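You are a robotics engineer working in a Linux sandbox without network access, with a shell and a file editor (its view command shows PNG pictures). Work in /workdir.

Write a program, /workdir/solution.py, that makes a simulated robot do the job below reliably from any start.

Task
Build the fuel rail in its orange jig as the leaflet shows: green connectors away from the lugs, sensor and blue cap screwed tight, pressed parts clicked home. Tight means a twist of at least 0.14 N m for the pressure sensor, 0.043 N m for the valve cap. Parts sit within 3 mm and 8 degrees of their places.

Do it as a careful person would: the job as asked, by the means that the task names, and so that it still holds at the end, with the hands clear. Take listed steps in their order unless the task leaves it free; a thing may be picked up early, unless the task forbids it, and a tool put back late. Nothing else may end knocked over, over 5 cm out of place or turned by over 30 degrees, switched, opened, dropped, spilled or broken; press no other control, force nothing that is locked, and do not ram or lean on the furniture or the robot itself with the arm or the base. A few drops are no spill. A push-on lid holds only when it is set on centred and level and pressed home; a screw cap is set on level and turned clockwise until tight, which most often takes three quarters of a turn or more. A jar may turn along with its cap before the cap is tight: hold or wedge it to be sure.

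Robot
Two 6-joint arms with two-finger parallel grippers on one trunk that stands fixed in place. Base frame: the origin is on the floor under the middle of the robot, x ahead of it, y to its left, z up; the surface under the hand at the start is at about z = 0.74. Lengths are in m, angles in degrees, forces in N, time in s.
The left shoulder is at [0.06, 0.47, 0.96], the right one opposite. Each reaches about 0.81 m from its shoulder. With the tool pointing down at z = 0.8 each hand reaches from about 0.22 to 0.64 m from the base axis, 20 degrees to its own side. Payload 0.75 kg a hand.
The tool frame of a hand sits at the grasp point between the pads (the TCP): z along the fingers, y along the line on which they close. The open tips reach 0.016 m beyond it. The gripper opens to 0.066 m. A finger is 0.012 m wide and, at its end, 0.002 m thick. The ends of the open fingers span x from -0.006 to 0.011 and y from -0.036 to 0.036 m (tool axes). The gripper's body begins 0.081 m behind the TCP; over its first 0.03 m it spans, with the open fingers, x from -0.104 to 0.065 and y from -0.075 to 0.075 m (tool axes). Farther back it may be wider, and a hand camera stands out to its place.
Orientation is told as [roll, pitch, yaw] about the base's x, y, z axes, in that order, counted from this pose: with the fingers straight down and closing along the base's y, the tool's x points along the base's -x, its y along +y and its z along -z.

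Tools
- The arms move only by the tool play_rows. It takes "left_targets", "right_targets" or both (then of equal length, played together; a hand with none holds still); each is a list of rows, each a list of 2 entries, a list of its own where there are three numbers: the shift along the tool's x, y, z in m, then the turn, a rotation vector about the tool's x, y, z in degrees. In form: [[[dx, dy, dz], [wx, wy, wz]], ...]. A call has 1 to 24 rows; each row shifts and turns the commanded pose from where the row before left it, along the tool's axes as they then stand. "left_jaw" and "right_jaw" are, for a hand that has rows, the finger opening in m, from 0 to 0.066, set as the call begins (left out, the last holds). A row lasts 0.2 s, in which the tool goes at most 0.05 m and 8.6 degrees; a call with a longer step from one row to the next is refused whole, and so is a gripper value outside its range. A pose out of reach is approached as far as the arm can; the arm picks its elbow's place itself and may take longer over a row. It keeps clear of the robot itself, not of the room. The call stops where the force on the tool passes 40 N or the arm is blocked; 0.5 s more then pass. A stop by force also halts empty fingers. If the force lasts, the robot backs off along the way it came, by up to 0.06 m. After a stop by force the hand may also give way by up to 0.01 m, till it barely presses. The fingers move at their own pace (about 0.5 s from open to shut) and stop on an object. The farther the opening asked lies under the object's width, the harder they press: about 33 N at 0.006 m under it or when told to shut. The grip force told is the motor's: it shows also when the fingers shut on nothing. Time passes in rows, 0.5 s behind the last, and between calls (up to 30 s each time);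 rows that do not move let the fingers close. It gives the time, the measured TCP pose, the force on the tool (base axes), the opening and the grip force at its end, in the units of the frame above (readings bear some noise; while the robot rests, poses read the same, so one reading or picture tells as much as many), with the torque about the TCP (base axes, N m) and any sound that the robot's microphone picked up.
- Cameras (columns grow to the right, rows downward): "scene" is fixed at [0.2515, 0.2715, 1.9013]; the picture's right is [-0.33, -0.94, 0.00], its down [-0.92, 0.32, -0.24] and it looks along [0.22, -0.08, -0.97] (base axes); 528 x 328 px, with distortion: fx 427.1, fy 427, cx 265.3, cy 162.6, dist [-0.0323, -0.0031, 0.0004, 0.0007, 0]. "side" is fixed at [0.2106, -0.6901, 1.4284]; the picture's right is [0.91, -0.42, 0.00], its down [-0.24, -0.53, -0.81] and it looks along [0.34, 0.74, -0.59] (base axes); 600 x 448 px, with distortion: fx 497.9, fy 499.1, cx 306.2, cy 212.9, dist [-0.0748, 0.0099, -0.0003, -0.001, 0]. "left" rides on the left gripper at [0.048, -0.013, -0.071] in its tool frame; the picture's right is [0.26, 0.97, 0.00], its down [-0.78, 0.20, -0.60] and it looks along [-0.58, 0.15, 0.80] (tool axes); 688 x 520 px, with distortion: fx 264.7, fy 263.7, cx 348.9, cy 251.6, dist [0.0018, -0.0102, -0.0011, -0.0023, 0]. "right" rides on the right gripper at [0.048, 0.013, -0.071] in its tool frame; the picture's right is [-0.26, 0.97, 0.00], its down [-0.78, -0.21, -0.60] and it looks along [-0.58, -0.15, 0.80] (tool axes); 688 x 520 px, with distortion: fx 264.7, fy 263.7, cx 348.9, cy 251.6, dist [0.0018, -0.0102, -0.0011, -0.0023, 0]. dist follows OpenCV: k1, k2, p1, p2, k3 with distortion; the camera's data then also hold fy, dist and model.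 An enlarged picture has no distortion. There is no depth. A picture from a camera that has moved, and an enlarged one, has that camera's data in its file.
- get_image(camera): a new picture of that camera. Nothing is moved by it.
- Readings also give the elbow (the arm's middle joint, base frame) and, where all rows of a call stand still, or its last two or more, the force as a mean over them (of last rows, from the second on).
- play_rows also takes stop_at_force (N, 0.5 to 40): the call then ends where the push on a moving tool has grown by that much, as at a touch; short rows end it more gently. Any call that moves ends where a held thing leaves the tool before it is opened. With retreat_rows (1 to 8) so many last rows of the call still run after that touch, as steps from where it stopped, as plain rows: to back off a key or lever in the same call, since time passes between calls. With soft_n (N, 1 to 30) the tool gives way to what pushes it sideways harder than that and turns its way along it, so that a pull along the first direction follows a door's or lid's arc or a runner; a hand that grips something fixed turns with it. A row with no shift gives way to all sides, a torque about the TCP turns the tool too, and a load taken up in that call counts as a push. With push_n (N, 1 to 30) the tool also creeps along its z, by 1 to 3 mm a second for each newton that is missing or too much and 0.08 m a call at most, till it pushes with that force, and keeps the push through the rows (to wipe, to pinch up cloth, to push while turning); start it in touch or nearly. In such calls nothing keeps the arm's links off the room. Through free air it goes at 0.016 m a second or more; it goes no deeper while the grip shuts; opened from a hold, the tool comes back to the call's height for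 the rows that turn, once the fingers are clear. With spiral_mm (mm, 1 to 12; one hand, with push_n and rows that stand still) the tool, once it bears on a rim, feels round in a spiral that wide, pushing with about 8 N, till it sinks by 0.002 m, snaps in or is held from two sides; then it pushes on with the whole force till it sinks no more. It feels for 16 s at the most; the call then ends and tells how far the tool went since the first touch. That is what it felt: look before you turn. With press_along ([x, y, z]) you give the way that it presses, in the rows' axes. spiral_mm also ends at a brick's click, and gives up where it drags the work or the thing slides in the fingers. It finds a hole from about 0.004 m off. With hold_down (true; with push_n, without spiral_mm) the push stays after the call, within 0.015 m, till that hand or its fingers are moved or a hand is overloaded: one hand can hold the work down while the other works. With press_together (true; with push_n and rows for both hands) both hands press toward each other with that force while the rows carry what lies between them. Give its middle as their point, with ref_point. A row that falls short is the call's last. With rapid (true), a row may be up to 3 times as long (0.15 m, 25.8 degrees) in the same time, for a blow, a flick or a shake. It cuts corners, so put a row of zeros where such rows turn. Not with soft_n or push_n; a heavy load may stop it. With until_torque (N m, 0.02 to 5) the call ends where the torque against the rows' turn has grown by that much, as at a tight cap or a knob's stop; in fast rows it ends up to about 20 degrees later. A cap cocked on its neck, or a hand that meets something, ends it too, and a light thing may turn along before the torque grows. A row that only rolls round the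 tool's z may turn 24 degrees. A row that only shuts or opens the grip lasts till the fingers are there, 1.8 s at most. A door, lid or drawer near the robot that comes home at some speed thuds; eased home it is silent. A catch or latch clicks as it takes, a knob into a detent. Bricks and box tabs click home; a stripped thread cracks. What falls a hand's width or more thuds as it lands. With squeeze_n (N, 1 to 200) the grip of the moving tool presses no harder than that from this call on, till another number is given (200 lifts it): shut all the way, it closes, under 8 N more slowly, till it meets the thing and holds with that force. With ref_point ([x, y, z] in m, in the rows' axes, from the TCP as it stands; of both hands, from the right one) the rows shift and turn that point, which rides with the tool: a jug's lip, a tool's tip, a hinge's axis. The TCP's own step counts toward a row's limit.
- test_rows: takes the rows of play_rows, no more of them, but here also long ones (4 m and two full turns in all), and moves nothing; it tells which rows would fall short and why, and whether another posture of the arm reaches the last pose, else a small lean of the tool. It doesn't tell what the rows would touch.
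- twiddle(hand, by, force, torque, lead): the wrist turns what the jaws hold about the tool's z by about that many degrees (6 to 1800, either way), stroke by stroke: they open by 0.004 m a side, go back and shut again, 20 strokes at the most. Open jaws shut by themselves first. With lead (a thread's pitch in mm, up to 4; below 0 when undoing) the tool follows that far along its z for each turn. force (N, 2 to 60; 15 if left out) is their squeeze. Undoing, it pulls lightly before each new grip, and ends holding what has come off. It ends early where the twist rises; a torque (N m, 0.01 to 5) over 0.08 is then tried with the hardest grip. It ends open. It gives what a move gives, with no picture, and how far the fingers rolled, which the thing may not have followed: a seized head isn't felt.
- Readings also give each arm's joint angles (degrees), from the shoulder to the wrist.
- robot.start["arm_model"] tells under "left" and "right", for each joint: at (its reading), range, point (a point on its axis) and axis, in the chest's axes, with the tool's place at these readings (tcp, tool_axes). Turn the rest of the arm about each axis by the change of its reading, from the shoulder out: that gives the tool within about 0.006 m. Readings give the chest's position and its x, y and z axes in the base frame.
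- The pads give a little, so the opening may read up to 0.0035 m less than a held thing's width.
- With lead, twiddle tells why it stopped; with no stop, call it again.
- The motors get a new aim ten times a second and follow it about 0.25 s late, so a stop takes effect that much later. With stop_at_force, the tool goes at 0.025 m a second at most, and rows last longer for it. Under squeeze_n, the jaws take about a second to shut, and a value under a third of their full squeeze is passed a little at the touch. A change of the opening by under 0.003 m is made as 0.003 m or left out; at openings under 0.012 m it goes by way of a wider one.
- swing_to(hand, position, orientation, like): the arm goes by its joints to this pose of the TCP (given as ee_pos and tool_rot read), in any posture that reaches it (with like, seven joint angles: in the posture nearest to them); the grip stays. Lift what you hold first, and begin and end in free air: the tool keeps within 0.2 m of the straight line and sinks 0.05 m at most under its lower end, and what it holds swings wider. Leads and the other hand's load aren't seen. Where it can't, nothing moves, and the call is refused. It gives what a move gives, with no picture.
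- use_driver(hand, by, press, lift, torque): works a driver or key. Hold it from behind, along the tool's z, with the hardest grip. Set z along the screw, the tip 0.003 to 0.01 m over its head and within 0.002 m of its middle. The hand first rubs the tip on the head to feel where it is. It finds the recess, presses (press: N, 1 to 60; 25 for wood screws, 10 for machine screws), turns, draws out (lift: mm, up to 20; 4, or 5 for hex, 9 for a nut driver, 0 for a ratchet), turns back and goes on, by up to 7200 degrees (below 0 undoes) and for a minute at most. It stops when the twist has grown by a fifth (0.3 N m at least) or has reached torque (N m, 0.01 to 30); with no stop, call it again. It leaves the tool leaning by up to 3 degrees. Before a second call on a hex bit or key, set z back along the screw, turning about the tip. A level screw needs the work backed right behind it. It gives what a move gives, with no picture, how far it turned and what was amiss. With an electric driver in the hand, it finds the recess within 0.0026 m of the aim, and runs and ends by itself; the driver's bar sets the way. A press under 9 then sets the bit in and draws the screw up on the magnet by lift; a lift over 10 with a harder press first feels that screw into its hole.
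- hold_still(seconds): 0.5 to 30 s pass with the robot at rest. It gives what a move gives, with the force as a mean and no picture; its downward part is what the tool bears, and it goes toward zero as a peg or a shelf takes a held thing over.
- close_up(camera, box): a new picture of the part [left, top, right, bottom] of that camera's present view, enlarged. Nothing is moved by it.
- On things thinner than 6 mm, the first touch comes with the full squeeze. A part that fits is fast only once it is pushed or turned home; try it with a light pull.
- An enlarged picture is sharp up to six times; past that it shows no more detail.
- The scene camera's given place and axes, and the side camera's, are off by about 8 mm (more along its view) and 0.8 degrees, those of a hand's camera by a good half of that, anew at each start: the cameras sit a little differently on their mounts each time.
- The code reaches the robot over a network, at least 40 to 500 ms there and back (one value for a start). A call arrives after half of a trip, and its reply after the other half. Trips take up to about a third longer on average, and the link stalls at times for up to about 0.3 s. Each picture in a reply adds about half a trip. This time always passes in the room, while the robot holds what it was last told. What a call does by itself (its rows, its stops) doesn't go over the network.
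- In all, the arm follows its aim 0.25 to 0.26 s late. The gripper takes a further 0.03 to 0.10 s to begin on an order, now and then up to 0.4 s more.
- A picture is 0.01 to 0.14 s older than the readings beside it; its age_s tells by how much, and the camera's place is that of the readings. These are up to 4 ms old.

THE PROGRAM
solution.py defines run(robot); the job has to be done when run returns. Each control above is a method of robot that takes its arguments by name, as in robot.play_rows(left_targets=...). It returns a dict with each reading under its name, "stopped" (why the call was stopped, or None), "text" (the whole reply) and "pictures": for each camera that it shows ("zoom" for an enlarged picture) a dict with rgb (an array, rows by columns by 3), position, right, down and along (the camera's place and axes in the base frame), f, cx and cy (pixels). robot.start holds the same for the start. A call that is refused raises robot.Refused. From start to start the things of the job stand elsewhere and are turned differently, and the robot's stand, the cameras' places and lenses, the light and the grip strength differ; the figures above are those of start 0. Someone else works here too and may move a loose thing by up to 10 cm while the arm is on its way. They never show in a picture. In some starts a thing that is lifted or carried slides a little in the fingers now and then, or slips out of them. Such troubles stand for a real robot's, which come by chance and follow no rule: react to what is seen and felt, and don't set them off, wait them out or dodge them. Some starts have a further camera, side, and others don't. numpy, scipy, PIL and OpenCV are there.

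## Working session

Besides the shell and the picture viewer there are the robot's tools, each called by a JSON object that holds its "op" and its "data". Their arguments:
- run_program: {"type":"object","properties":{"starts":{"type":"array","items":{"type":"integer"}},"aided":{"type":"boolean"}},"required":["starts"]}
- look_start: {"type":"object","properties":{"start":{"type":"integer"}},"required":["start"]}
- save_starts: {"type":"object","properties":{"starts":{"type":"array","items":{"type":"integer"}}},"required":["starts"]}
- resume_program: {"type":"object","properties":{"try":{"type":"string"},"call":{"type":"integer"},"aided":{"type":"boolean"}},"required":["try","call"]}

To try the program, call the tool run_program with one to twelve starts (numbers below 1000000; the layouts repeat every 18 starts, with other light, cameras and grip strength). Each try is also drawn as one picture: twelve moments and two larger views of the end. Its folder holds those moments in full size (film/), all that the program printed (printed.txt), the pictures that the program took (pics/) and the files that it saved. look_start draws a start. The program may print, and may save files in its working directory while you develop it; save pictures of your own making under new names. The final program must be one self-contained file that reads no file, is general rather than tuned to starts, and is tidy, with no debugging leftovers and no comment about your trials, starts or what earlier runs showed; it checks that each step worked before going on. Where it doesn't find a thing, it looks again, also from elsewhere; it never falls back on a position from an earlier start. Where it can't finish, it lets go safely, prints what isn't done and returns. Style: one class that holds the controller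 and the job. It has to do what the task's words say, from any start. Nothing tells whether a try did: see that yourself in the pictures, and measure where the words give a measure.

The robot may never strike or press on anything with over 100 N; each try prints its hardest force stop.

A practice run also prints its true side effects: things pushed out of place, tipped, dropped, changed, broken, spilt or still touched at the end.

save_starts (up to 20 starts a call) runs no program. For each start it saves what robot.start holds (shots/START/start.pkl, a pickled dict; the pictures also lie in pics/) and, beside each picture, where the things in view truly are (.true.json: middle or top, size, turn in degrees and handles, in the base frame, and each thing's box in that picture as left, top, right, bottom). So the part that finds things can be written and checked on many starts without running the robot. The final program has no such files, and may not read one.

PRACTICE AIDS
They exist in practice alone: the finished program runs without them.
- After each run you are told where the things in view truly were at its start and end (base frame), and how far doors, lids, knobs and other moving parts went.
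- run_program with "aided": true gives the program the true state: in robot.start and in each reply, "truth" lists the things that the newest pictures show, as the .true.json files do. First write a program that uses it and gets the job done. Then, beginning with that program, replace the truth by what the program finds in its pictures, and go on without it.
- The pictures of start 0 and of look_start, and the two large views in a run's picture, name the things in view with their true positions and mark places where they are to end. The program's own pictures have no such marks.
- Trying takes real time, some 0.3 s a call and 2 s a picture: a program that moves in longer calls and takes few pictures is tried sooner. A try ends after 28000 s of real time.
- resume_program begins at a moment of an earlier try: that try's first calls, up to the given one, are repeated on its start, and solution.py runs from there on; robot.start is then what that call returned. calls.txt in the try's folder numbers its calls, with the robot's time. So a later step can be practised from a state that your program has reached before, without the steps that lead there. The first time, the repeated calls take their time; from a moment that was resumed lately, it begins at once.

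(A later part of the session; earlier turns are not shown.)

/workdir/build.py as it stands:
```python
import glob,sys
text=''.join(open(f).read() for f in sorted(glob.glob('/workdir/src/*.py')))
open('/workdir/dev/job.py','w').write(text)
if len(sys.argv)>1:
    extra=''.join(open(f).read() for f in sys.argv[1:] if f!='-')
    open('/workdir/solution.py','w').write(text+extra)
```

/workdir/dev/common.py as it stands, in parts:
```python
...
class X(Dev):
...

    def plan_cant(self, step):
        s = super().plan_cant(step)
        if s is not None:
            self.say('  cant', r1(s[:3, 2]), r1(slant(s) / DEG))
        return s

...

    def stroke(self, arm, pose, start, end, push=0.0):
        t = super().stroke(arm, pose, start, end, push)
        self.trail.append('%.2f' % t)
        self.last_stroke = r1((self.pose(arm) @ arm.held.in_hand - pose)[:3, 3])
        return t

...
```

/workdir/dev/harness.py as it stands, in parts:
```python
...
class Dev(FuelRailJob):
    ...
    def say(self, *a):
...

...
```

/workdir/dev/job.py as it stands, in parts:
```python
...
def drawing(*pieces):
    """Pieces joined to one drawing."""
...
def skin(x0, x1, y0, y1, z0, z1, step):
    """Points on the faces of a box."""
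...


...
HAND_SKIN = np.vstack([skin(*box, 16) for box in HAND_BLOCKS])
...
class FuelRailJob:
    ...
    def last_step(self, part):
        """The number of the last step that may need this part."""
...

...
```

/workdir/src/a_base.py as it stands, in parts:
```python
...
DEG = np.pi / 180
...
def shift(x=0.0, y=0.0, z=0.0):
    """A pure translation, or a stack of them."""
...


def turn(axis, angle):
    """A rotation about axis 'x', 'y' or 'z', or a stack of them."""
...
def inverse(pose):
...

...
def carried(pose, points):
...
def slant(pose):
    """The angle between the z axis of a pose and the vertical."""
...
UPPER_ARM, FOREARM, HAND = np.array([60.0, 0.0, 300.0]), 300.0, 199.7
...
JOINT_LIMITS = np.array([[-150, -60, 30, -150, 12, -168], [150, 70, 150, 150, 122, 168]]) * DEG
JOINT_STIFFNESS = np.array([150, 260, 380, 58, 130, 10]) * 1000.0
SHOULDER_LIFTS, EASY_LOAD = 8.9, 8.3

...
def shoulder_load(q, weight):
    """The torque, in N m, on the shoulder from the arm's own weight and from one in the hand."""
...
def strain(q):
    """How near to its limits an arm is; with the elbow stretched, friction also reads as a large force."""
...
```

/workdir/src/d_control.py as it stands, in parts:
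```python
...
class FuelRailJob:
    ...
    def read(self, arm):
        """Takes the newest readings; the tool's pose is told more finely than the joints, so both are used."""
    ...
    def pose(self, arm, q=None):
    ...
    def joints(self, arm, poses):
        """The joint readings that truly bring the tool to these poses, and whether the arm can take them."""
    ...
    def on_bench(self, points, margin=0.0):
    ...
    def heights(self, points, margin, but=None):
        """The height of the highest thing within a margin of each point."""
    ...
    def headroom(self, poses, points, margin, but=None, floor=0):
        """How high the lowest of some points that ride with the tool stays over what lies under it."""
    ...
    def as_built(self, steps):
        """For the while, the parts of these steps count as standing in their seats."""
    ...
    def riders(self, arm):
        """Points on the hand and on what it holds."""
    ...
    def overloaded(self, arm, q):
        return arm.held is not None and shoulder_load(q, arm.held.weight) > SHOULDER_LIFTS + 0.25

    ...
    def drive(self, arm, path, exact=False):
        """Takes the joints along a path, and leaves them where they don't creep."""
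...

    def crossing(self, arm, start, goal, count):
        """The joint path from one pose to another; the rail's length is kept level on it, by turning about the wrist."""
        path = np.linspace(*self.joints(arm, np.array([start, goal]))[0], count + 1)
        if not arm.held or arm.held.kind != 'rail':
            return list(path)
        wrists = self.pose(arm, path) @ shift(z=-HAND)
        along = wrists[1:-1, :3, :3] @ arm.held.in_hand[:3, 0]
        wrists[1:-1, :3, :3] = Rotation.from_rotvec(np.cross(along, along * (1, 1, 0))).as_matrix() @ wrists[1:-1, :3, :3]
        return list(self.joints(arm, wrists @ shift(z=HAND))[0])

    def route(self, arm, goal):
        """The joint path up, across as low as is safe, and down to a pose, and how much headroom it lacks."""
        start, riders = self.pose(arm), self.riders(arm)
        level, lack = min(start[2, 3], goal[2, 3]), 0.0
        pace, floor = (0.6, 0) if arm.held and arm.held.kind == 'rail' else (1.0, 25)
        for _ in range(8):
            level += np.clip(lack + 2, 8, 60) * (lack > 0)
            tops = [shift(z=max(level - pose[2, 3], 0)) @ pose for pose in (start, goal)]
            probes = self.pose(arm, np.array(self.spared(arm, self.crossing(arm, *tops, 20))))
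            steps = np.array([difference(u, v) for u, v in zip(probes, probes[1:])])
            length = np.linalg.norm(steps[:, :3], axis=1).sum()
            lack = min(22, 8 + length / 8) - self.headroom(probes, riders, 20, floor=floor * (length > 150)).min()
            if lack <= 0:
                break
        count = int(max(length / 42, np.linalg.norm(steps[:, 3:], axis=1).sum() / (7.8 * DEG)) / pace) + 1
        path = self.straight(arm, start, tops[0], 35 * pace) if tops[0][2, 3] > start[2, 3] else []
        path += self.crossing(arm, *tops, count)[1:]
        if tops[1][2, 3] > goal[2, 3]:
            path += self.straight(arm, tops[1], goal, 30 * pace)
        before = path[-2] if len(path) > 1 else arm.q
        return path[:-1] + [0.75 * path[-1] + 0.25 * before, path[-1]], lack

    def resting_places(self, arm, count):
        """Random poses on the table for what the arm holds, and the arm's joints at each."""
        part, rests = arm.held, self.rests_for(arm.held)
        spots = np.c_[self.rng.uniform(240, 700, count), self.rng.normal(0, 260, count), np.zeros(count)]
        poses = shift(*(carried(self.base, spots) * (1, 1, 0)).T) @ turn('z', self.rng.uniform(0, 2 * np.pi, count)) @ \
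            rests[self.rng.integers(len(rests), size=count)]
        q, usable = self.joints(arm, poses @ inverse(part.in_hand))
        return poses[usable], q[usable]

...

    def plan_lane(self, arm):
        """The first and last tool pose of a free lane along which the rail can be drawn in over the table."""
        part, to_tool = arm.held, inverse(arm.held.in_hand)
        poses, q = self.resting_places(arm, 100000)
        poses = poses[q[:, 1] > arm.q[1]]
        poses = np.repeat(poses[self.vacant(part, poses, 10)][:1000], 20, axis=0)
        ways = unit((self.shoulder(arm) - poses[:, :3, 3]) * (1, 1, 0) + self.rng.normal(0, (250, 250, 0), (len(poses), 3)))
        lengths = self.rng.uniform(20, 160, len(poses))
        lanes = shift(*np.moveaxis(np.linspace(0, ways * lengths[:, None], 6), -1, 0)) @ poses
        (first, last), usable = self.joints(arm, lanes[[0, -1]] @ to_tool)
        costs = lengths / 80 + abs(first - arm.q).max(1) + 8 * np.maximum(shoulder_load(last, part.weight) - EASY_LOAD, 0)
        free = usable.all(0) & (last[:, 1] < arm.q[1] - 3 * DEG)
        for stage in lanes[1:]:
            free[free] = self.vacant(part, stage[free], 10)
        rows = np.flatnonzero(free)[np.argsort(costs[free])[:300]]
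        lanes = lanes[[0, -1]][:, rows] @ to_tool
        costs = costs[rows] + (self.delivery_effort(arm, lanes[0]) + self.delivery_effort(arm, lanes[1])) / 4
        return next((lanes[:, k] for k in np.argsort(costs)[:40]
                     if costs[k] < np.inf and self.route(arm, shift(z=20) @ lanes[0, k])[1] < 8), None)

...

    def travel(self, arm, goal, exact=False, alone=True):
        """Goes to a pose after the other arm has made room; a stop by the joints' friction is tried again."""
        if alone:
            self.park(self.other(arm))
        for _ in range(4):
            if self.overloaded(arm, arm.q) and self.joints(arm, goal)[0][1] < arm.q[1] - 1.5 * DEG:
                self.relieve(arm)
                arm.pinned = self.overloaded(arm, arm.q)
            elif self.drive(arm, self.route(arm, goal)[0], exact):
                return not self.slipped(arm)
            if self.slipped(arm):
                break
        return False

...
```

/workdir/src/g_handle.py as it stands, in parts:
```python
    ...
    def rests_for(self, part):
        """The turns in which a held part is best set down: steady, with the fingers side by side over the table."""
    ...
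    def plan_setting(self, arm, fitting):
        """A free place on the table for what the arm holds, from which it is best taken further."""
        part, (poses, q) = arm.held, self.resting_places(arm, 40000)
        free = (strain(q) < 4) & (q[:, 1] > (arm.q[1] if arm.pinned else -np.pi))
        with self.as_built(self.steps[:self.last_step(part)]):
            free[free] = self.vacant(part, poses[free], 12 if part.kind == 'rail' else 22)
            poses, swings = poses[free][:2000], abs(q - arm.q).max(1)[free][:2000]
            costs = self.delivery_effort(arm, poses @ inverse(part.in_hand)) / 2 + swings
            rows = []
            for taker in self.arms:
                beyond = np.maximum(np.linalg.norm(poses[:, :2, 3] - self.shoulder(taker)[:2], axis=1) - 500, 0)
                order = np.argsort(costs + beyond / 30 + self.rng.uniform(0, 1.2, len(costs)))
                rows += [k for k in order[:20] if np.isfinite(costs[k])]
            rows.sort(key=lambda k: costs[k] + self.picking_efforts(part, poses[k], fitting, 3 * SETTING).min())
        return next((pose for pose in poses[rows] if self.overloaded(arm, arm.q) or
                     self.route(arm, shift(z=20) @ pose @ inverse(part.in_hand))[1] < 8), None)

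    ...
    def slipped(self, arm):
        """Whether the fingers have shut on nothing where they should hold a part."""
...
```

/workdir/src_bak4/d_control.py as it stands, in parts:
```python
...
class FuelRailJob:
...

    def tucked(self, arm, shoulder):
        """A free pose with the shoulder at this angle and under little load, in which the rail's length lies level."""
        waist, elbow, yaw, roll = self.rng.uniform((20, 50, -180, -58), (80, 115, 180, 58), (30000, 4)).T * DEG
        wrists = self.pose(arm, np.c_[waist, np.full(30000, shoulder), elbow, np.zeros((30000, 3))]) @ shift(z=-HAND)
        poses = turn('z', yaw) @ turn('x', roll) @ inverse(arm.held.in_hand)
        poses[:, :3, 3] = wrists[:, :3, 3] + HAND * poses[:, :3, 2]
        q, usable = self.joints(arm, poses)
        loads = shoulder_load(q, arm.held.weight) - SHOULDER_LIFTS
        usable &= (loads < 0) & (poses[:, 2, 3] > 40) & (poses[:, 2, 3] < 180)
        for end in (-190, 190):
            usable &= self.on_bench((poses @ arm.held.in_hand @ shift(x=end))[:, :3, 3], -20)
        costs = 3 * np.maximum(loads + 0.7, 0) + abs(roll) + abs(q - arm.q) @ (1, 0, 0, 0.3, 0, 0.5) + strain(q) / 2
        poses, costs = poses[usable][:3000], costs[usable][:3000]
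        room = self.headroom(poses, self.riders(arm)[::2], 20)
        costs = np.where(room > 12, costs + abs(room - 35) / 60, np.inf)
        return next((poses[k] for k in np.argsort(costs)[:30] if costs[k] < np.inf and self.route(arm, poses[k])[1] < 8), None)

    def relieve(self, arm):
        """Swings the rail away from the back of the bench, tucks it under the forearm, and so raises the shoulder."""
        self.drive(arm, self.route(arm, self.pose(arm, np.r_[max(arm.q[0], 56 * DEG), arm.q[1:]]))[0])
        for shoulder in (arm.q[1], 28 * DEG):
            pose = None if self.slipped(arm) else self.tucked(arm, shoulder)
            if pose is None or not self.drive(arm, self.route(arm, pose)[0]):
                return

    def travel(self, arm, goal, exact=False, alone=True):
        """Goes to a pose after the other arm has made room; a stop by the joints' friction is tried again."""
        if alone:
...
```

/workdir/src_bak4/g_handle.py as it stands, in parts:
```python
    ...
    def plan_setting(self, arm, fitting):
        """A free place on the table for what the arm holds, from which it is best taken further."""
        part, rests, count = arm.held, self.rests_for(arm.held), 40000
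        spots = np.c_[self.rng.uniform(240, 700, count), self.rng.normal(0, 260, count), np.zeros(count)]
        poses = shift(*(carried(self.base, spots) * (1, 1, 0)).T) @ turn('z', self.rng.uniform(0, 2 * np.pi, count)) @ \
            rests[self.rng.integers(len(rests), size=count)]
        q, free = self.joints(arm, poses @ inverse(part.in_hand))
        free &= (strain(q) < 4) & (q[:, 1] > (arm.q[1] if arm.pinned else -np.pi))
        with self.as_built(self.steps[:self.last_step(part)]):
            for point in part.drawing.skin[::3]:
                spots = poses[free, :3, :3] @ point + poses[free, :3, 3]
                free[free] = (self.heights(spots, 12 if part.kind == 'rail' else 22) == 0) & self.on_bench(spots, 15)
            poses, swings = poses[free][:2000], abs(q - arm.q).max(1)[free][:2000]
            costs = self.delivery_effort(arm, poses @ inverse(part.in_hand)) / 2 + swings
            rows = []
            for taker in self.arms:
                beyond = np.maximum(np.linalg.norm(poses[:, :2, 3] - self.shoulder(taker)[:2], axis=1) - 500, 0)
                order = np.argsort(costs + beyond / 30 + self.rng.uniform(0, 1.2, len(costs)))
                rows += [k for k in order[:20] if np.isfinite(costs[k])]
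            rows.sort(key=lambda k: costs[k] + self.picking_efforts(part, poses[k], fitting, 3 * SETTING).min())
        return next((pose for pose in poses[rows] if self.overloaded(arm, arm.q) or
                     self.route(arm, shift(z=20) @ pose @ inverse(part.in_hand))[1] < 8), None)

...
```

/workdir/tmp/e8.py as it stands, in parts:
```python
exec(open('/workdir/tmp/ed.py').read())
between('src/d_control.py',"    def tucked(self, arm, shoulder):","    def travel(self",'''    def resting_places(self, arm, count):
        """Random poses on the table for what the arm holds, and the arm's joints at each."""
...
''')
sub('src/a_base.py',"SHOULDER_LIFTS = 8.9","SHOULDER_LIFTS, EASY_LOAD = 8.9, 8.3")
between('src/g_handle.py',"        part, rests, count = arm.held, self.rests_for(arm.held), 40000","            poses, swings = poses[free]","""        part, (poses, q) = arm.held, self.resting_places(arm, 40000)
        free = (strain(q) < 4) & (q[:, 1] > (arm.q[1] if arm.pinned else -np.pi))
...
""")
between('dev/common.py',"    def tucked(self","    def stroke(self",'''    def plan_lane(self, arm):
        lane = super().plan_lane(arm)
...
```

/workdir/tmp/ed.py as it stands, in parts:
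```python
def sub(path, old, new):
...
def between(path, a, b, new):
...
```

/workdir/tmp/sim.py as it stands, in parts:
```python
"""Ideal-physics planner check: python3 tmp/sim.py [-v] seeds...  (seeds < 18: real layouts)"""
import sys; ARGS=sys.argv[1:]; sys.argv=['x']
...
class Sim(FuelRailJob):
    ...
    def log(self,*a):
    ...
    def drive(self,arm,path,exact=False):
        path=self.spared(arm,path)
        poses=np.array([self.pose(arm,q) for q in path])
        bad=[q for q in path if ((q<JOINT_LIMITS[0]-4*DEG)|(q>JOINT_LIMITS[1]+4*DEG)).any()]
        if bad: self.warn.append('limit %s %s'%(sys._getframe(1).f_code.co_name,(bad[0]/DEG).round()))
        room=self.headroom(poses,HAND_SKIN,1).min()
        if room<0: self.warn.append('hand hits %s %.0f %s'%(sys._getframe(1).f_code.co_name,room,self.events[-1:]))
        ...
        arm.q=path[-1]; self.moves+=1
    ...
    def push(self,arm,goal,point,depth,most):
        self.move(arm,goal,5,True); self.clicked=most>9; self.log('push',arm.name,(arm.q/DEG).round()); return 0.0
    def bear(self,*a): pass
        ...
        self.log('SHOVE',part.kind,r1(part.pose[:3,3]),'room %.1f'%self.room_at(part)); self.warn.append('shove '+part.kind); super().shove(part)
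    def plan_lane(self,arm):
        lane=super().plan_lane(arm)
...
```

```bash
cd /workdir && cat tmp/ed.py && cat > tmp/e9.py <<'EOF'
exec(open('/workdir/tmp/ed.py').read())
between('src/d_control.py', "    def resting_places(self, arm, count):", "    def travel(self, arm, goal", '''    def tucked(self, arm, shoulder):
        """The path to a pose with the shoulder at this angle and under little load, in which the rail lies level."""
        count, part = 60000, arm.held
        waist, elbow, yaw, roll = self.rng.uniform((20, 40, -180, -14), (80, 115, 180, 14), (count, 4)).T * DEG
        wrists = self.pose(arm, np.c_[waist, np.full(count, shoulder), elbow, np.zeros((count, 3))]) @ shift(z=-HAND)
        poses = turn('z', yaw) @ turn('x', roll) @ inverse(part.in_hand)
        poses[:, :3, 3] = wrists[:, :3, 3] + HAND * poses[:, :3, 2]
        q, usable = self.joints(arm, poses)
        loads = shoulder_load(q, part.weight) - SHOULDER_LIFTS
        usable &= (loads < 0.2) & (poses[:, 2, 3] > 40) & (poses[:, 2, 3] < 180)
        for end in (-190, 190):
            usable &= self.on_bench((poses @ part.in_hand @ shift(x=end))[:, :3, 3], -20)
        costs = 6 * np.maximum(loads + 0.5, 0) + abs(roll) + abs(q - arm.q) @ (1, 0, 0, 0.3, 0, 0.5) + strain(q) / 2
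        rows = np.flatnonzero(usable)[np.argsort(costs[usable])[:3000]]
        rows = rows[self.headroom(poses[rows], self.riders(arm)[::2], 20) > 12]
        routes = (self.route(arm, pose) for pose in poses[np.r_[rows[:20], rows[20::20]][:60]])
        return next((path for path, lack in routes if lack < 8 and np.max(path, axis=0)[4] < JOINT_LIMITS[1, 4]), None)

    def relieve(self, arm):
        """Swings the rail away from the back of the bench, draws it in under the forearm, and so raises the shoulder."""
        self.drive(arm, self.route(arm, self.pose(arm, np.r_[max(arm.q[0], 56 * DEG), arm.q[1:]]))[0])
        for shoulder in (arm.q[1], 28 * DEG):
            path = None if self.slipped(arm) else self.tucked(arm, shoulder)
            if path is None or not self.drive(arm, path):
                return

''')
sub('src/d_control.py', "> SHOULDER_LIFTS + 0.25", "> SHOULDER_LIFTS + 0.2")
sub('src/a_base.py', "SHOULDER_LIFTS, EASY_LOAD = 8.9, 8.3", "SHOULDER_LIFTS = 9.55")
between('src/g_handle.py', "        part, (poses, q) = arm.held, self.resting_places(arm, 40000)", "            poses, swings = poses[free]", '''        part, rests, count = arm.held, self.rests_for(arm.held), 40000
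        spots = np.c_[self.rng.uniform(240, 700, count), self.rng.normal(0, 260, count), np.zeros(count)]
        poses = shift(*(carried(self.base, spots) * (1, 1, 0)).T) @ turn('z', self.rng.uniform(0, 2 * np.pi, count)) @ \\
            rests[self.rng.integers(len(rests), size=count)]
        q, free = self.joints(arm, poses @ inverse(part.in_hand))
        free &= (strain(q) < 4) & (q[:, 1] > (arm.q[1] if arm.pinned else -np.pi))
        with self.as_built(self.steps[:self.last_step(part)]):
            for point in part.drawing.skin[::3]:
                spots = poses[free, :3, :3] @ point + poses[free, :3, 3]
                free[free] = (self.heights(spots, 12 if part.kind == 'rail' else 22) == 0) & self.on_bench(spots, 15)
''')
between('dev/common.py', "    def plan_lane(self, arm):", "    def stroke(self", '''    def tucked(self, arm, shoulder):
        path = super().tucked(arm, shoulder)
        if path is None:
            self.say('  NO TUCK from', (arm.q / DEG).round(1))
        else:
            self.say('  tuck from', (arm.q / DEG).round(1), 'to', (path[-1] / DEG).round(), 'load %.2f' % shoulder_load(path[-1], 4.0), 'roll %.0f' % (slant(self.pose(arm, path[-1]) @ arm.held.in_hand) / DEG), 'rows', len(path))
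        return path

''')
between('tmp/sim.py', "    def plan_lane(self,arm):", "    def plan_cant", '''    def tucked(self,arm,shoulder):
        path=super().tucked(arm,shoulder)
        if path is None: self.warn.append('no tuck')
        else:
            rolls=[slant(self.pose(arm,q)@arm.held.in_hand)/DEG for q in path]
            self.lanes.append('%s %s(%.2f)->%s load %.2f roll %.0f max %.0f n%d'%(arm.name[0],(arm.q/DEG).round().astype(int).tolist(),shoulder_load(arm.q,4.0),(path[-1]/DEG).round().astype(int).tolist(),shoulder_load(path[-1],4.0),rolls[-1],max(rolls),len(path))); self.log('tuck',self.lanes[-1])
        return path
''')
sub('tmp/sim.py', "self.clicked=most>9; self.log('push',arm.name,(arm.q/DEG).round())", "self.clicked=most>9; self.log('push',arm.name,(arm.q/DEG).round(),'load %.2f'%shoulder_load(arm.q,4.0)); self.lanes+=['seat %s %s %.2f'%(arm.name[0],(arm.q/DEG).round().astype(int).tolist(),shoulder_load(arm.q,4.0))]*(len(self.lanes)<9 and arm.held is not None and arm.held.kind=='rail')")
EOF
python3 tmp/e9.py && python3 build.py && (python3 tmp/sim.py -r 0 1 2 3 4 5 6 7 8 > tmp/o1.txt & python3 tmp/sim.py -r 9 10 11 12 13 14 15 16 17 > tmp/o2.txt; wait; cat tmp/o1.txt tmp/o2.txt)
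```

```text
def sub(path, old, new):
    path='/workdir/'+path
    s=open(path).read()
    assert s.count(old)==1,(path,old,s.count(old))
    open(path,'w').write(s.replace(old,new))
def between(path, a, b, new):
    path='/workdir/'+path
    s=open(path).read()
    i=s.index(a); j=s.index(b,i+1) if b else len(s)
    open(path,'w').write(s[:i]+new+s[j:])
0 FAIL at inlet cap [179.   0.] 19s grips 2 rail 1 asides 1 [] ['l [56, 61, 50, -33, 29, 41](11.09)->[46, 61, 55, -43, 104, 129] load 9.38 roll 12 max 12 n36', 'l [46, 61, 55, -43, 104, 129](9.38)->[47, 28, 97, -43, 78, 128] load 7.24 roll 1 max 12 n7', 'seat l [48, 39, 95, -78, 22, 97] 8.89'] 
1 FAIL at inlet cap [179.   0.] 6s grips 1 rail 1 asides 0 [] ['r [56, 54, 60, 0, 33, -3](10.56)->[57, 53, 60, -29, 105, 132] load 9.07 roll 13 max 19 n40', 'r [57, 53, 60, -29, 105, 132](9.07)->[52, 28, 87, -29, 87, 128] load 7.50 roll 0 max 10 n5', 'seat r [42, 39, 91, -23, 19, 28] 9.02'] 
2 FAIL at inlet cap [179.   0.] 15s grips 3 rail 1 asides 2 [] ['seat r [49, 45, 72, -8, 50, -138] 9.54'] 
3 FAIL at inlet cap [179.   0.] 7s grips 2 rail 1 asides 1 [] ['r [56, 54, 56, 8, 41, -11](10.56)->[55, 54, 65, -2, 102, 161] load 8.82 roll 13 max 24 n49', 'r [55, 54, 65, -2, 102, 161](8.82)->[53, 28, 95, -17, 82, 148] load 7.12 roll 0 max 13 n10', 'seat r [36, 30, 106, 20, 17, -24] 7.88'] 
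4 FAIL at inlet cap [179.   0.] 4s grips 1 rail 1 asides 0 [] ['r [56, 50, 62, -2, 47, 4](10.16)->[54, 50, 65, -14, 92, 146] load 8.99 roll 13 max 13 n39', 'r [54, 50, 65, -14, 92, 146](8.99)->[54, 28, 82, -19, 77, 120] load 7.92 roll 1 max 13 n9', 'seat r [41, 32, 99, -7, 30, 18] 8.15'] 
5 FAIL at inlet cap [179.   0.] 14s grips 2 rail 1 asides 1 ['shove ring'] ['l [56, 56, 57, -25, 31, 34](10.77)->[52, 56, 58, -25, 111, 146] load 9.04 roll 12 max 18 n41', 'l [52, 56, 58, -25, 111, 146](9.04)->[51, 28, 87, -31, 92, 133] load 7.39 roll 0 max 12 n7', 'seat l [47, 39, 92, -58, 23, 78] 8.99'] 
6 FAIL at inlet cap [179.   0.] 8s grips 2 rail 1 asides 1 [] ['seat r [41, 32, 98, -7, 31, 14] 8.18'] 
7 FAIL at inlet cap [179.   0.] 3s grips 1 rail 1 asides 0 [] ['r [56, 52, 61, -6, 38, 8](10.42)->[51, 52, 62, -19, 102, 144] load 9.01 roll 11 max 16 n44', 'r [51, 52, 62, -19, 102, 144](9.01)->[51, 28, 85, -22, 91, 139] load 7.48 roll 2 max 11 n6', 'seat r [51, 40, 86, -23, 28, 36] 9.13'] 
8 FAIL at inlet cap [179.   0.] 12s grips 3 rail 1 asides 2 [] ['l [56, 55, 59, -15, 29, 27](10.68)->[51, 55, 61, -33, 105, 137] load 9.05 roll 13 max 15 n39', 'l [51, 55, 61, -33, 105, 137](9.05)->[50, 28, 93, -34, 81, 134] load 7.35 roll 2 max 13 n7', 'seat l [51, 38, 94, -52, 19, 73] 8.90'] 
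9 FAIL at inlet cap [179.   0.] 24s grips 3 rail 1 asides 2 [] ['l [56, 58, 54, -20, 29, 24](10.90)->[42, 58, 57, -17, 113, 157] load 9.03 roll 12 max 25 n49', 'l [42, 58, 57, -17, 113, 157](9.03)->[41, 28, 95, -23, 90, 152] load 7.00 roll 0 max 12 n6', 'seat l [48, 39, 93, -60, 22, 79] 8.97'] 
10 FAIL at inlet cap [179.   0.] 29s grips 5 rail 2 asides 3 [] ['r [56, 56, 57, 8, 29, -12](10.79)->[52, 56, 58, -23, 111, 145] load 9.03 roll 12 max 29 n46', 'r [52, 56, 58, -23, 111, 145](9.03)->[50, 28, 90, -28, 92, 140] load 7.25 roll 1 max 12 n6', 'seat r [31, 45, 70, 0, 66, -44] 9.25'] 
11 FAIL at inlet cap [179.   0.] 6s grips 1 rail 1 asides 0 [] ['l [56, 60, 49, -24, 33, 30](11.04)->[52, 59, 52, -22, 111, 143] load 9.29 roll 10 max 16 n40', 'l [52, 59, 52, -22, 111, 143](9.29)->[51, 28, 90, -31, 88, 134] load 7.31 roll 0 max 10 n7', 'seat l [53, 37, 96, -57, 15, 68] 8.82'] 
12 FAIL at inlet cap [179.   0.] 16s grips 3 rail 2 asides 1 [] ['r [56, 58, 55, 4, 27, -14](10.92)->[61, 58, 55, -14, 111, 164] load 9.14 roll 9 max 33 n51', 'r [61, 58, 55, -14, 111, 164](9.14)->[58, 28, 87, -31, 91, 149] load 7.45 roll 5 max 9 n8', 'seat r [48, 47, 67, -12, 62, 64] 9.54'] 
13 FAIL at inlet cap [179.   0.] 11s grips 2 rail 2 asides 0 [] ['r [56, 51, 64, 7, 31, -3](10.37)->[56, 51, 65, -24, 93, 133] load 9.03 roll 6 max 16 n37', 'r [56, 51, 65, -24, 93, 133](9.03)->[57, 28, 89, -28, 82, 126] load 7.52 roll 1 max 6 n6', 'seat r [37, 41, 76, 4, 63, 84] 8.93'] 
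14 FAIL at inlet cap [179.   0.] 12s grips 2 rail 1 asides 1 ['shove injector'] ['r [56, 53, 58, -1, 46, -4](10.40)->[52, 53, 62, -11, 103, 152] load 8.97 roll 14 max 18 n46', 'r [52, 53, 62, -11, 103, 152](8.97)->[50, 28, 87, -16, 87, 147] load 7.45 roll 0 max 14 n6', 'seat r [32, 33, 98, -3, 26, 0] 8.27'] 
15 FAIL at inlet cap [179.   0.] 12s grips 2 rail 1 asides 1 ['shove injector'] ['l [56, 55, 56, -16, 38, 40](10.63)->[48, 55, 61, -18, 102, 147] load 9.07 roll 9 max 13 n36', 'l [48, 55, 61, -18, 102, 147](9.07)->[49, 28, 85, -25, 84, 125] load 7.66 roll 1 max 9 n9', 'seat l [43, 29, 109, -50, 19, 82] 7.71'] 
16 FAIL at inlet cap [179.   0.] 7s grips 2 rail 1 asides 1 [] ['r [56, 50, 62, -2, 48, 13](10.13)->[55, 50, 65, -15, 91, 141] load 9.03 roll 13 max 13 n36', 'r [55, 50, 65, -15, 91, 141](9.03)->[54, 28, 83, -15, 77, 119] load 7.87 roll 0 max 13 n8', 'seat r [36, 28, 106, -11, 28, 33] 7.61'] 
17 FAIL at inlet cap [179.   0.] 2s grips 1 rail 1 asides 0 [] ['seat r [40, 32, 96, -5, 33, 15] 8.22'] 
```

```bash
cd /workdir && cat > tmp/e10.py <<'EOF'
exec(open('/workdir/tmp/ed.py').read())
between('src/d_control.py', "    def crossing(self, arm, start, goal, count):", "    def route(self", '''    def crossing(self, arm, start, goal, count):
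        """The joint path from one pose to another; the rail is kept level on it, by turning about the wrist."""
        path = np.linspace(*self.joints(arm, np.array([start, goal]))[0], count + 1)
        if not arm.held or arm.held.kind != 'rail':
            return list(path)
        wrists, in_hand = self.pose(arm, path) @ shift(z=-HAND), arm.held.in_hand[:3, :3]
        angles = Rotation.from_matrix(wrists[:, :3, :3] @ in_hand).as_euler('ZYX')
        angles[:, 1:] = np.linspace(angles[0, 1:], angles[-1, 1:], count + 1)
        wrists[:, :3, :3] = Rotation.from_euler('ZYX', angles).as_matrix() @ in_hand.T
        return list(self.joints(arm, wrists @ shift(z=HAND))[0])

''')
sub('tmp/sim.py', "        room=self.headroom(poses,HAND_SKIN,1).min()", "        jump=abs(np.diff([arm.q]+list(path),axis=0)).max()/DEG\n        if arm.held and arm.held.kind=='rail' and jump>12: self.warn.append('jump %.0f %s'%(jump,sys._getframe(1).f_code.co_name))\n        room=self.headroom(poses,HAND_SKIN,1).min()")
EOF
python3 tmp/e10.py && python3 build.py && (python3 tmp/sim.py -r 0 1 2 3 4 5 6 7 8 > tmp/o1.txt & python3 tmp/sim.py -r 9 10 11 12 13 14 15 16 17 > tmp/o2.txt; wait; cat tmp/o1.txt tmp/o2.txt | cut -c1-330)
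```

```text
0 FAIL at inlet cap [179.   0.] 14s grips 2 rail 1 asides 1 [] ['l [56, 61, 50, -33, 29, 41](11.09)->[47, 61, 55, -20, 119, 154] load 9.06 roll 13 max 13 n37', 'l [47, 61, 55, -20, 119, 154](9.06)->[47, 28, 98, -27, 89, 149] load 6.85 roll 2 max 13 n7', 'seat l [48, 39, 95, -78, 22, 97] 8.89'] 
1 FAIL at inlet cap [179.   0.] 5s grips 1 rail 1 asides 0 [] ['r [56, 54, 60, 0, 33, -3](10.56)->[57, 53, 60, -29, 105, 132] load 9.07 roll 13 max 13 n33', 'r [57, 53, 60, -29, 105, 132](9.07)->[52, 28, 87, -29, 87, 128] load 7.50 roll 0 max 10 n5', 'seat r [42, 39, 91, -23, 19, 28] 9.02'] 
2 FAIL at inlet cap [179.   0.] 15s grips 3 rail 1 asides 2 [] ['seat r [49, 45, 72, -8, 50, -138] 9.54'] 
3 FAIL at inlet cap [179.   0.] 8s grips 2 rail 1 asides 1 [] ['r [56, 54, 56, 8, 41, -11](10.56)->[55, 54, 65, -2, 102, 161] load 8.82 roll 13 max 13 n44', 'r [55, 54, 65, -2, 102, 161](8.82)->[53, 28, 95, -17, 82, 148] load 7.12 roll 0 max 13 n10', 'seat r [36, 30, 106, 20, 17, -24] 7.88'] 
4 FAIL at inlet cap [179.   0.] 4s grips 1 rail 1 asides 0 [] ['r [56, 50, 62, -2, 47, 4](10.16)->[54, 50, 65, -14, 92, 146] load 8.99 roll 13 max 13 n36', 'r [54, 50, 65, -14, 92, 146](8.99)->[54, 28, 82, -19, 77, 120] load 7.92 roll 1 max 13 n9', 'seat r [41, 32, 99, -7, 30, 18] 8.15'] 
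5 FAIL at inlet cap [179.   0.] 16s grips 2 rail 1 asides 1 ['shove ring'] ['l [56, 56, 57, -25, 31, 34](10.77)->[52, 56, 58, -25, 111, 146] load 9.04 roll 12 max 12 n33', 'l [52, 56, 58, -25, 111, 146](9.04)->[51, 28, 87, -31, 92, 133] load 7.39 roll 0 max 12 n7', 'seat l [47, 39, 92, -58, 23, 78] 8.99'] 
6 FAIL at inlet cap [179.   0.] 8s grips 2 rail 1 asides 1 [] ['seat r [41, 32, 98, -7, 31, 14] 8.18'] 
7 FAIL at inlet cap [179.   0.] 3s grips 1 rail 1 asides 0 ['jump 14 relieve'] ['r [56, 52, 61, -6, 38, 8](10.42)->[51, 52, 62, -19, 102, 144] load 9.01 roll 11 max 11 n44', 'r [51, 52, 62, -19, 102, 144](9.01)->[51, 28, 85, -22, 91, 139] load 7.48 roll 2 max 11 n6', 'seat r [51, 40, 86, -23, 28, 36] 9.13'] 
8 FAIL at inlet cap [179.   0.] 14s grips 3 rail 1 asides 2 ['jump 13 relieve'] ['l [56, 55, 59, -15, 29, 27](10.68)->[51, 55, 61, -33, 105, 137] load 9.05 roll 13 max 13 n37', 'l [51, 55, 61, -33, 105, 137](9.05)->[50, 28, 93, -34, 81, 134] load 7.35 roll 2 max 13 n7', 'seat l [51, 38, 94, -52, 19, 73] 8.90'] 
9 FAIL at inlet cap [179.   0.] 19s grips 3 rail 1 asides 2 [] ['l [56, 58, 54, -20, 29, 24](10.90)->[45, 58, 59, -16, 112, 159] load 8.97 roll 12 max 12 n39', 'l [45, 58, 59, -16, 112, 159](8.97)->[46, 28, 88, -28, 94, 141] load 7.32 roll 1 max 12 n8', 'seat l [48, 39, 93, -60, 22, 79] 8.97'] 
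10 FAIL at inlet cap [179.   0.] 29s grips 5 rail 2 asides 3 ['jump 13 travel'] ['r [56, 56, 57, 8, 29, -12](10.79)->[52, 56, 58, -23, 111, 145] load 9.03 roll 12 max 12 n39', 'r [52, 56, 58, -23, 111, 145](9.03)->[50, 28, 90, -28, 92, 140] load 7.25 roll 1 max 12 n6', 'seat r [31, 45, 70, 0, 66, -44] 9.25'] 
11 FAIL at inlet cap [179.   0.] 4s grips 1 rail 1 asides 0 [] ['l [56, 60, 49, -24, 33, 30](11.04)->[57, 59, 54, -11, 116, 157] load 9.11 roll 13 max 13 n36', 'l [57, 59, 54, -11, 116, 157](9.11)->[56, 28, 91, -26, 92, 141] load 7.20 roll 0 max 13 n8', 'seat l [53, 37, 96, -57, 15, 68] 8.82'] 
12 FAIL at inlet cap [179.   0.] 20s grips 3 rail 2 asides 1 [] ['r [56, 58, 55, 4, 27, -14](10.92)->[31, 58, 57, 32, 95, -142] load 9.40 roll 13 max 13 n26', 'r [31, 58, 57, 32, 95, -142](9.40)->[29, 28, 91, 33, 73, -117] load 7.65 roll 1 max 13 n10', 'seat r [48, 47, 67, -12, 62, 64] 9.54'] 
13 FAIL at inlet cap [179.   0.] 14s grips 2 rail 2 asides 0 [] ['r [56, 51, 64, 7, 31, -3](10.37)->[56, 51, 65, -24, 93, 133] load 9.03 roll 6 max 6 n33', 'r [56, 51, 65, -24, 93, 133](9.03)->[57, 28, 89, -28, 82, 126] load 7.52 roll 1 max 6 n6', 'seat r [37, 41, 76, 4, 63, 84] 8.93'] 
14 FAIL at inlet cap [179.   0.] 14s grips 2 rail 1 asides 1 ['shove injector'] ['r [56, 53, 58, -1, 46, -4](10.40)->[52, 53, 62, -11, 103, 152] load 8.97 roll 14 max 14 n40', 'r [52, 53, 62, -11, 103, 152](8.97)->[50, 28, 87, -16, 87, 147] load 7.45 roll 0 max 14 n6', 'seat r [32, 33, 98, -3, 26, 0] 8.27'] 
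15 FAIL at inlet cap [179.   0.] 15s grips 2 rail 1 asides 1 ['shove injector'] ['l [56, 55, 56, -16, 38, 40](10.63)->[48, 55, 61, -18, 102, 147] load 9.07 roll 9 max 9 n33', 'l [48, 55, 61, -18, 102, 147](9.07)->[49, 28, 85, -25, 84, 125] load 7.66 roll 1 max 9 n9', 'seat l [43, 29, 109, -50, 19, 82] 7.71'] 
16 FAIL at inlet cap [179.   0.] 9s grips 2 rail 1 asides 1 [] ['r [56, 50, 62, -2, 48, 13](10.13)->[55, 50, 65, -15, 91, 141] load 9.03 roll 13 max 13 n33', 'r [55, 50, 65, -15, 91, 141](9.03)->[54, 28, 83, -15, 77, 119] load 7.87 roll 0 max 13 n8', 'seat r [36, 28, 106, -11, 28, 33] 7.61'] 
17 FAIL at inlet cap [179.   0.] 3s grips 1 rail 1 asides 0 [] ['seat r [40, 32, 96, -5, 33, 15] 8.22'] 
```

```bash
cd /workdir && for d in runs/0[34]*_start*; do [ -f $d/log.txt ] && awk -v d=$d '/STEP/{step=$5} /close_on/{c=$0} /left the tool|leaves the tool|no longer|has left/{print d, step, substr($0,1,220)}' $d/log.txt; done | cut -c1-260 | tail -40; sed -n 1,60p src/c_vision.py | head -5; grep -n "def resting_turns" -A12 src/c_vision.py
```

```text
runs/036_start2 ring    #713 play_rows: stopped in row 3 (left hand): the held thing left the tool; the commanded pose is now the measured one
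runs/036_start3 rail    #165 play_rows: stopped in row 7 (right hand): the held thing left the tool; the commanded pose is now the measured one
runs/039_start0 injector    #611 play_rows: stopped in row 5 (left hand): the held thing left the tool; the commanded pose is now the measured one
runs/039_start0 injector    #681 play_rows: stopped in row 8 (left hand): the held thing left the tool; the commanded pose is now the measured one
runs/039_start12 damper    #181 play_rows: stopped in row 6 (right hand): the held thing left the tool; the commanded pose is now the measured one
runs/039_start9 injector    #618 play_rows: stopped in row 4 (right hand): the held thing left the tool; the commanded pose is now the measured one
runs/041_start16     #169 play_rows: stopped in row 1 (left hand): the held thing left the tool; the commanded pose is now the measured one
runs/043_start0 damper    #196 play_rows: stopped in row 6 (left hand): the held thing left the tool; the commanded pose is now the measured one
runs/043_start2 valve    #491 play_rows: stopped in row 13 (left hand): the held thing left the tool; the commanded pose is now the measured one
runs/043_start2 injector    #789 play_rows: stopped in row 5 (left hand): the held thing left the tool; the commanded pose is now the measured one
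runs/043_start5 valve    #315 play_rows: stopped in row 24 (left hand): the held thing left the tool; the commanded pose is now the measured one
runs/045_start9 bush    #542 play_rows: stopped in row 3 (right hand): the held thing left the tool; the commanded pose is now the measured one
runs/047_start19 rail    #121 play_rows: stopped in row 7 (right hand): the held thing left the tool; the commanded pose is now the measured one
runs/047_start22 sensor    #276 play_rows: stopped in row 4 (right hand): the held thing left the tool; the commanded pose is now the measured one
runs/047_start24 ring    #678 play_rows: stopped in row 3 (right hand): the held thing left the tool; the commanded pose is now the measured one
runs/047_start25 valve    #289 play_rows: stopped in row 18 (left hand): the held thing left the tool; the commanded pose is now the measured one


# ---------------------------------------------------------------- seeing

PAINT_HUES = np.array([0, 0, 0, 40, 29, 60, 83, 75, 174, 238]) * DEG
245:def resting_turns(kind):
246-    """The turns in which a part of this kind may be found."""
247-    step = min(30.0, 500 / DRAWINGS[kind].radius)
248-    return [turn('z', yaw * DEG) @ turn('y', tilt * DEG) @ turn('z', spin * DEG) for tilt, spin in MARKS[kind][3]
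249-            for yaw in (np.arange(0, 360, step) if tilt % 180 or kind == 'rail' else [0])]
250-
251-
252-def slide(view, shape, pose, reach):
253-    """Shifts a drawing across the picture to where its outline is nearest to edges; gives the misfit too."""
254-    depth = carried(inverse(view.pose) @ pose, shape.middle)[2]
255-    rows = edges(view, shape, pose)
256-    rows = rows[rows[:, 12] != rows[:, 13]]
257-    rows = rows[::max(1, len(rows) // 100)]
```

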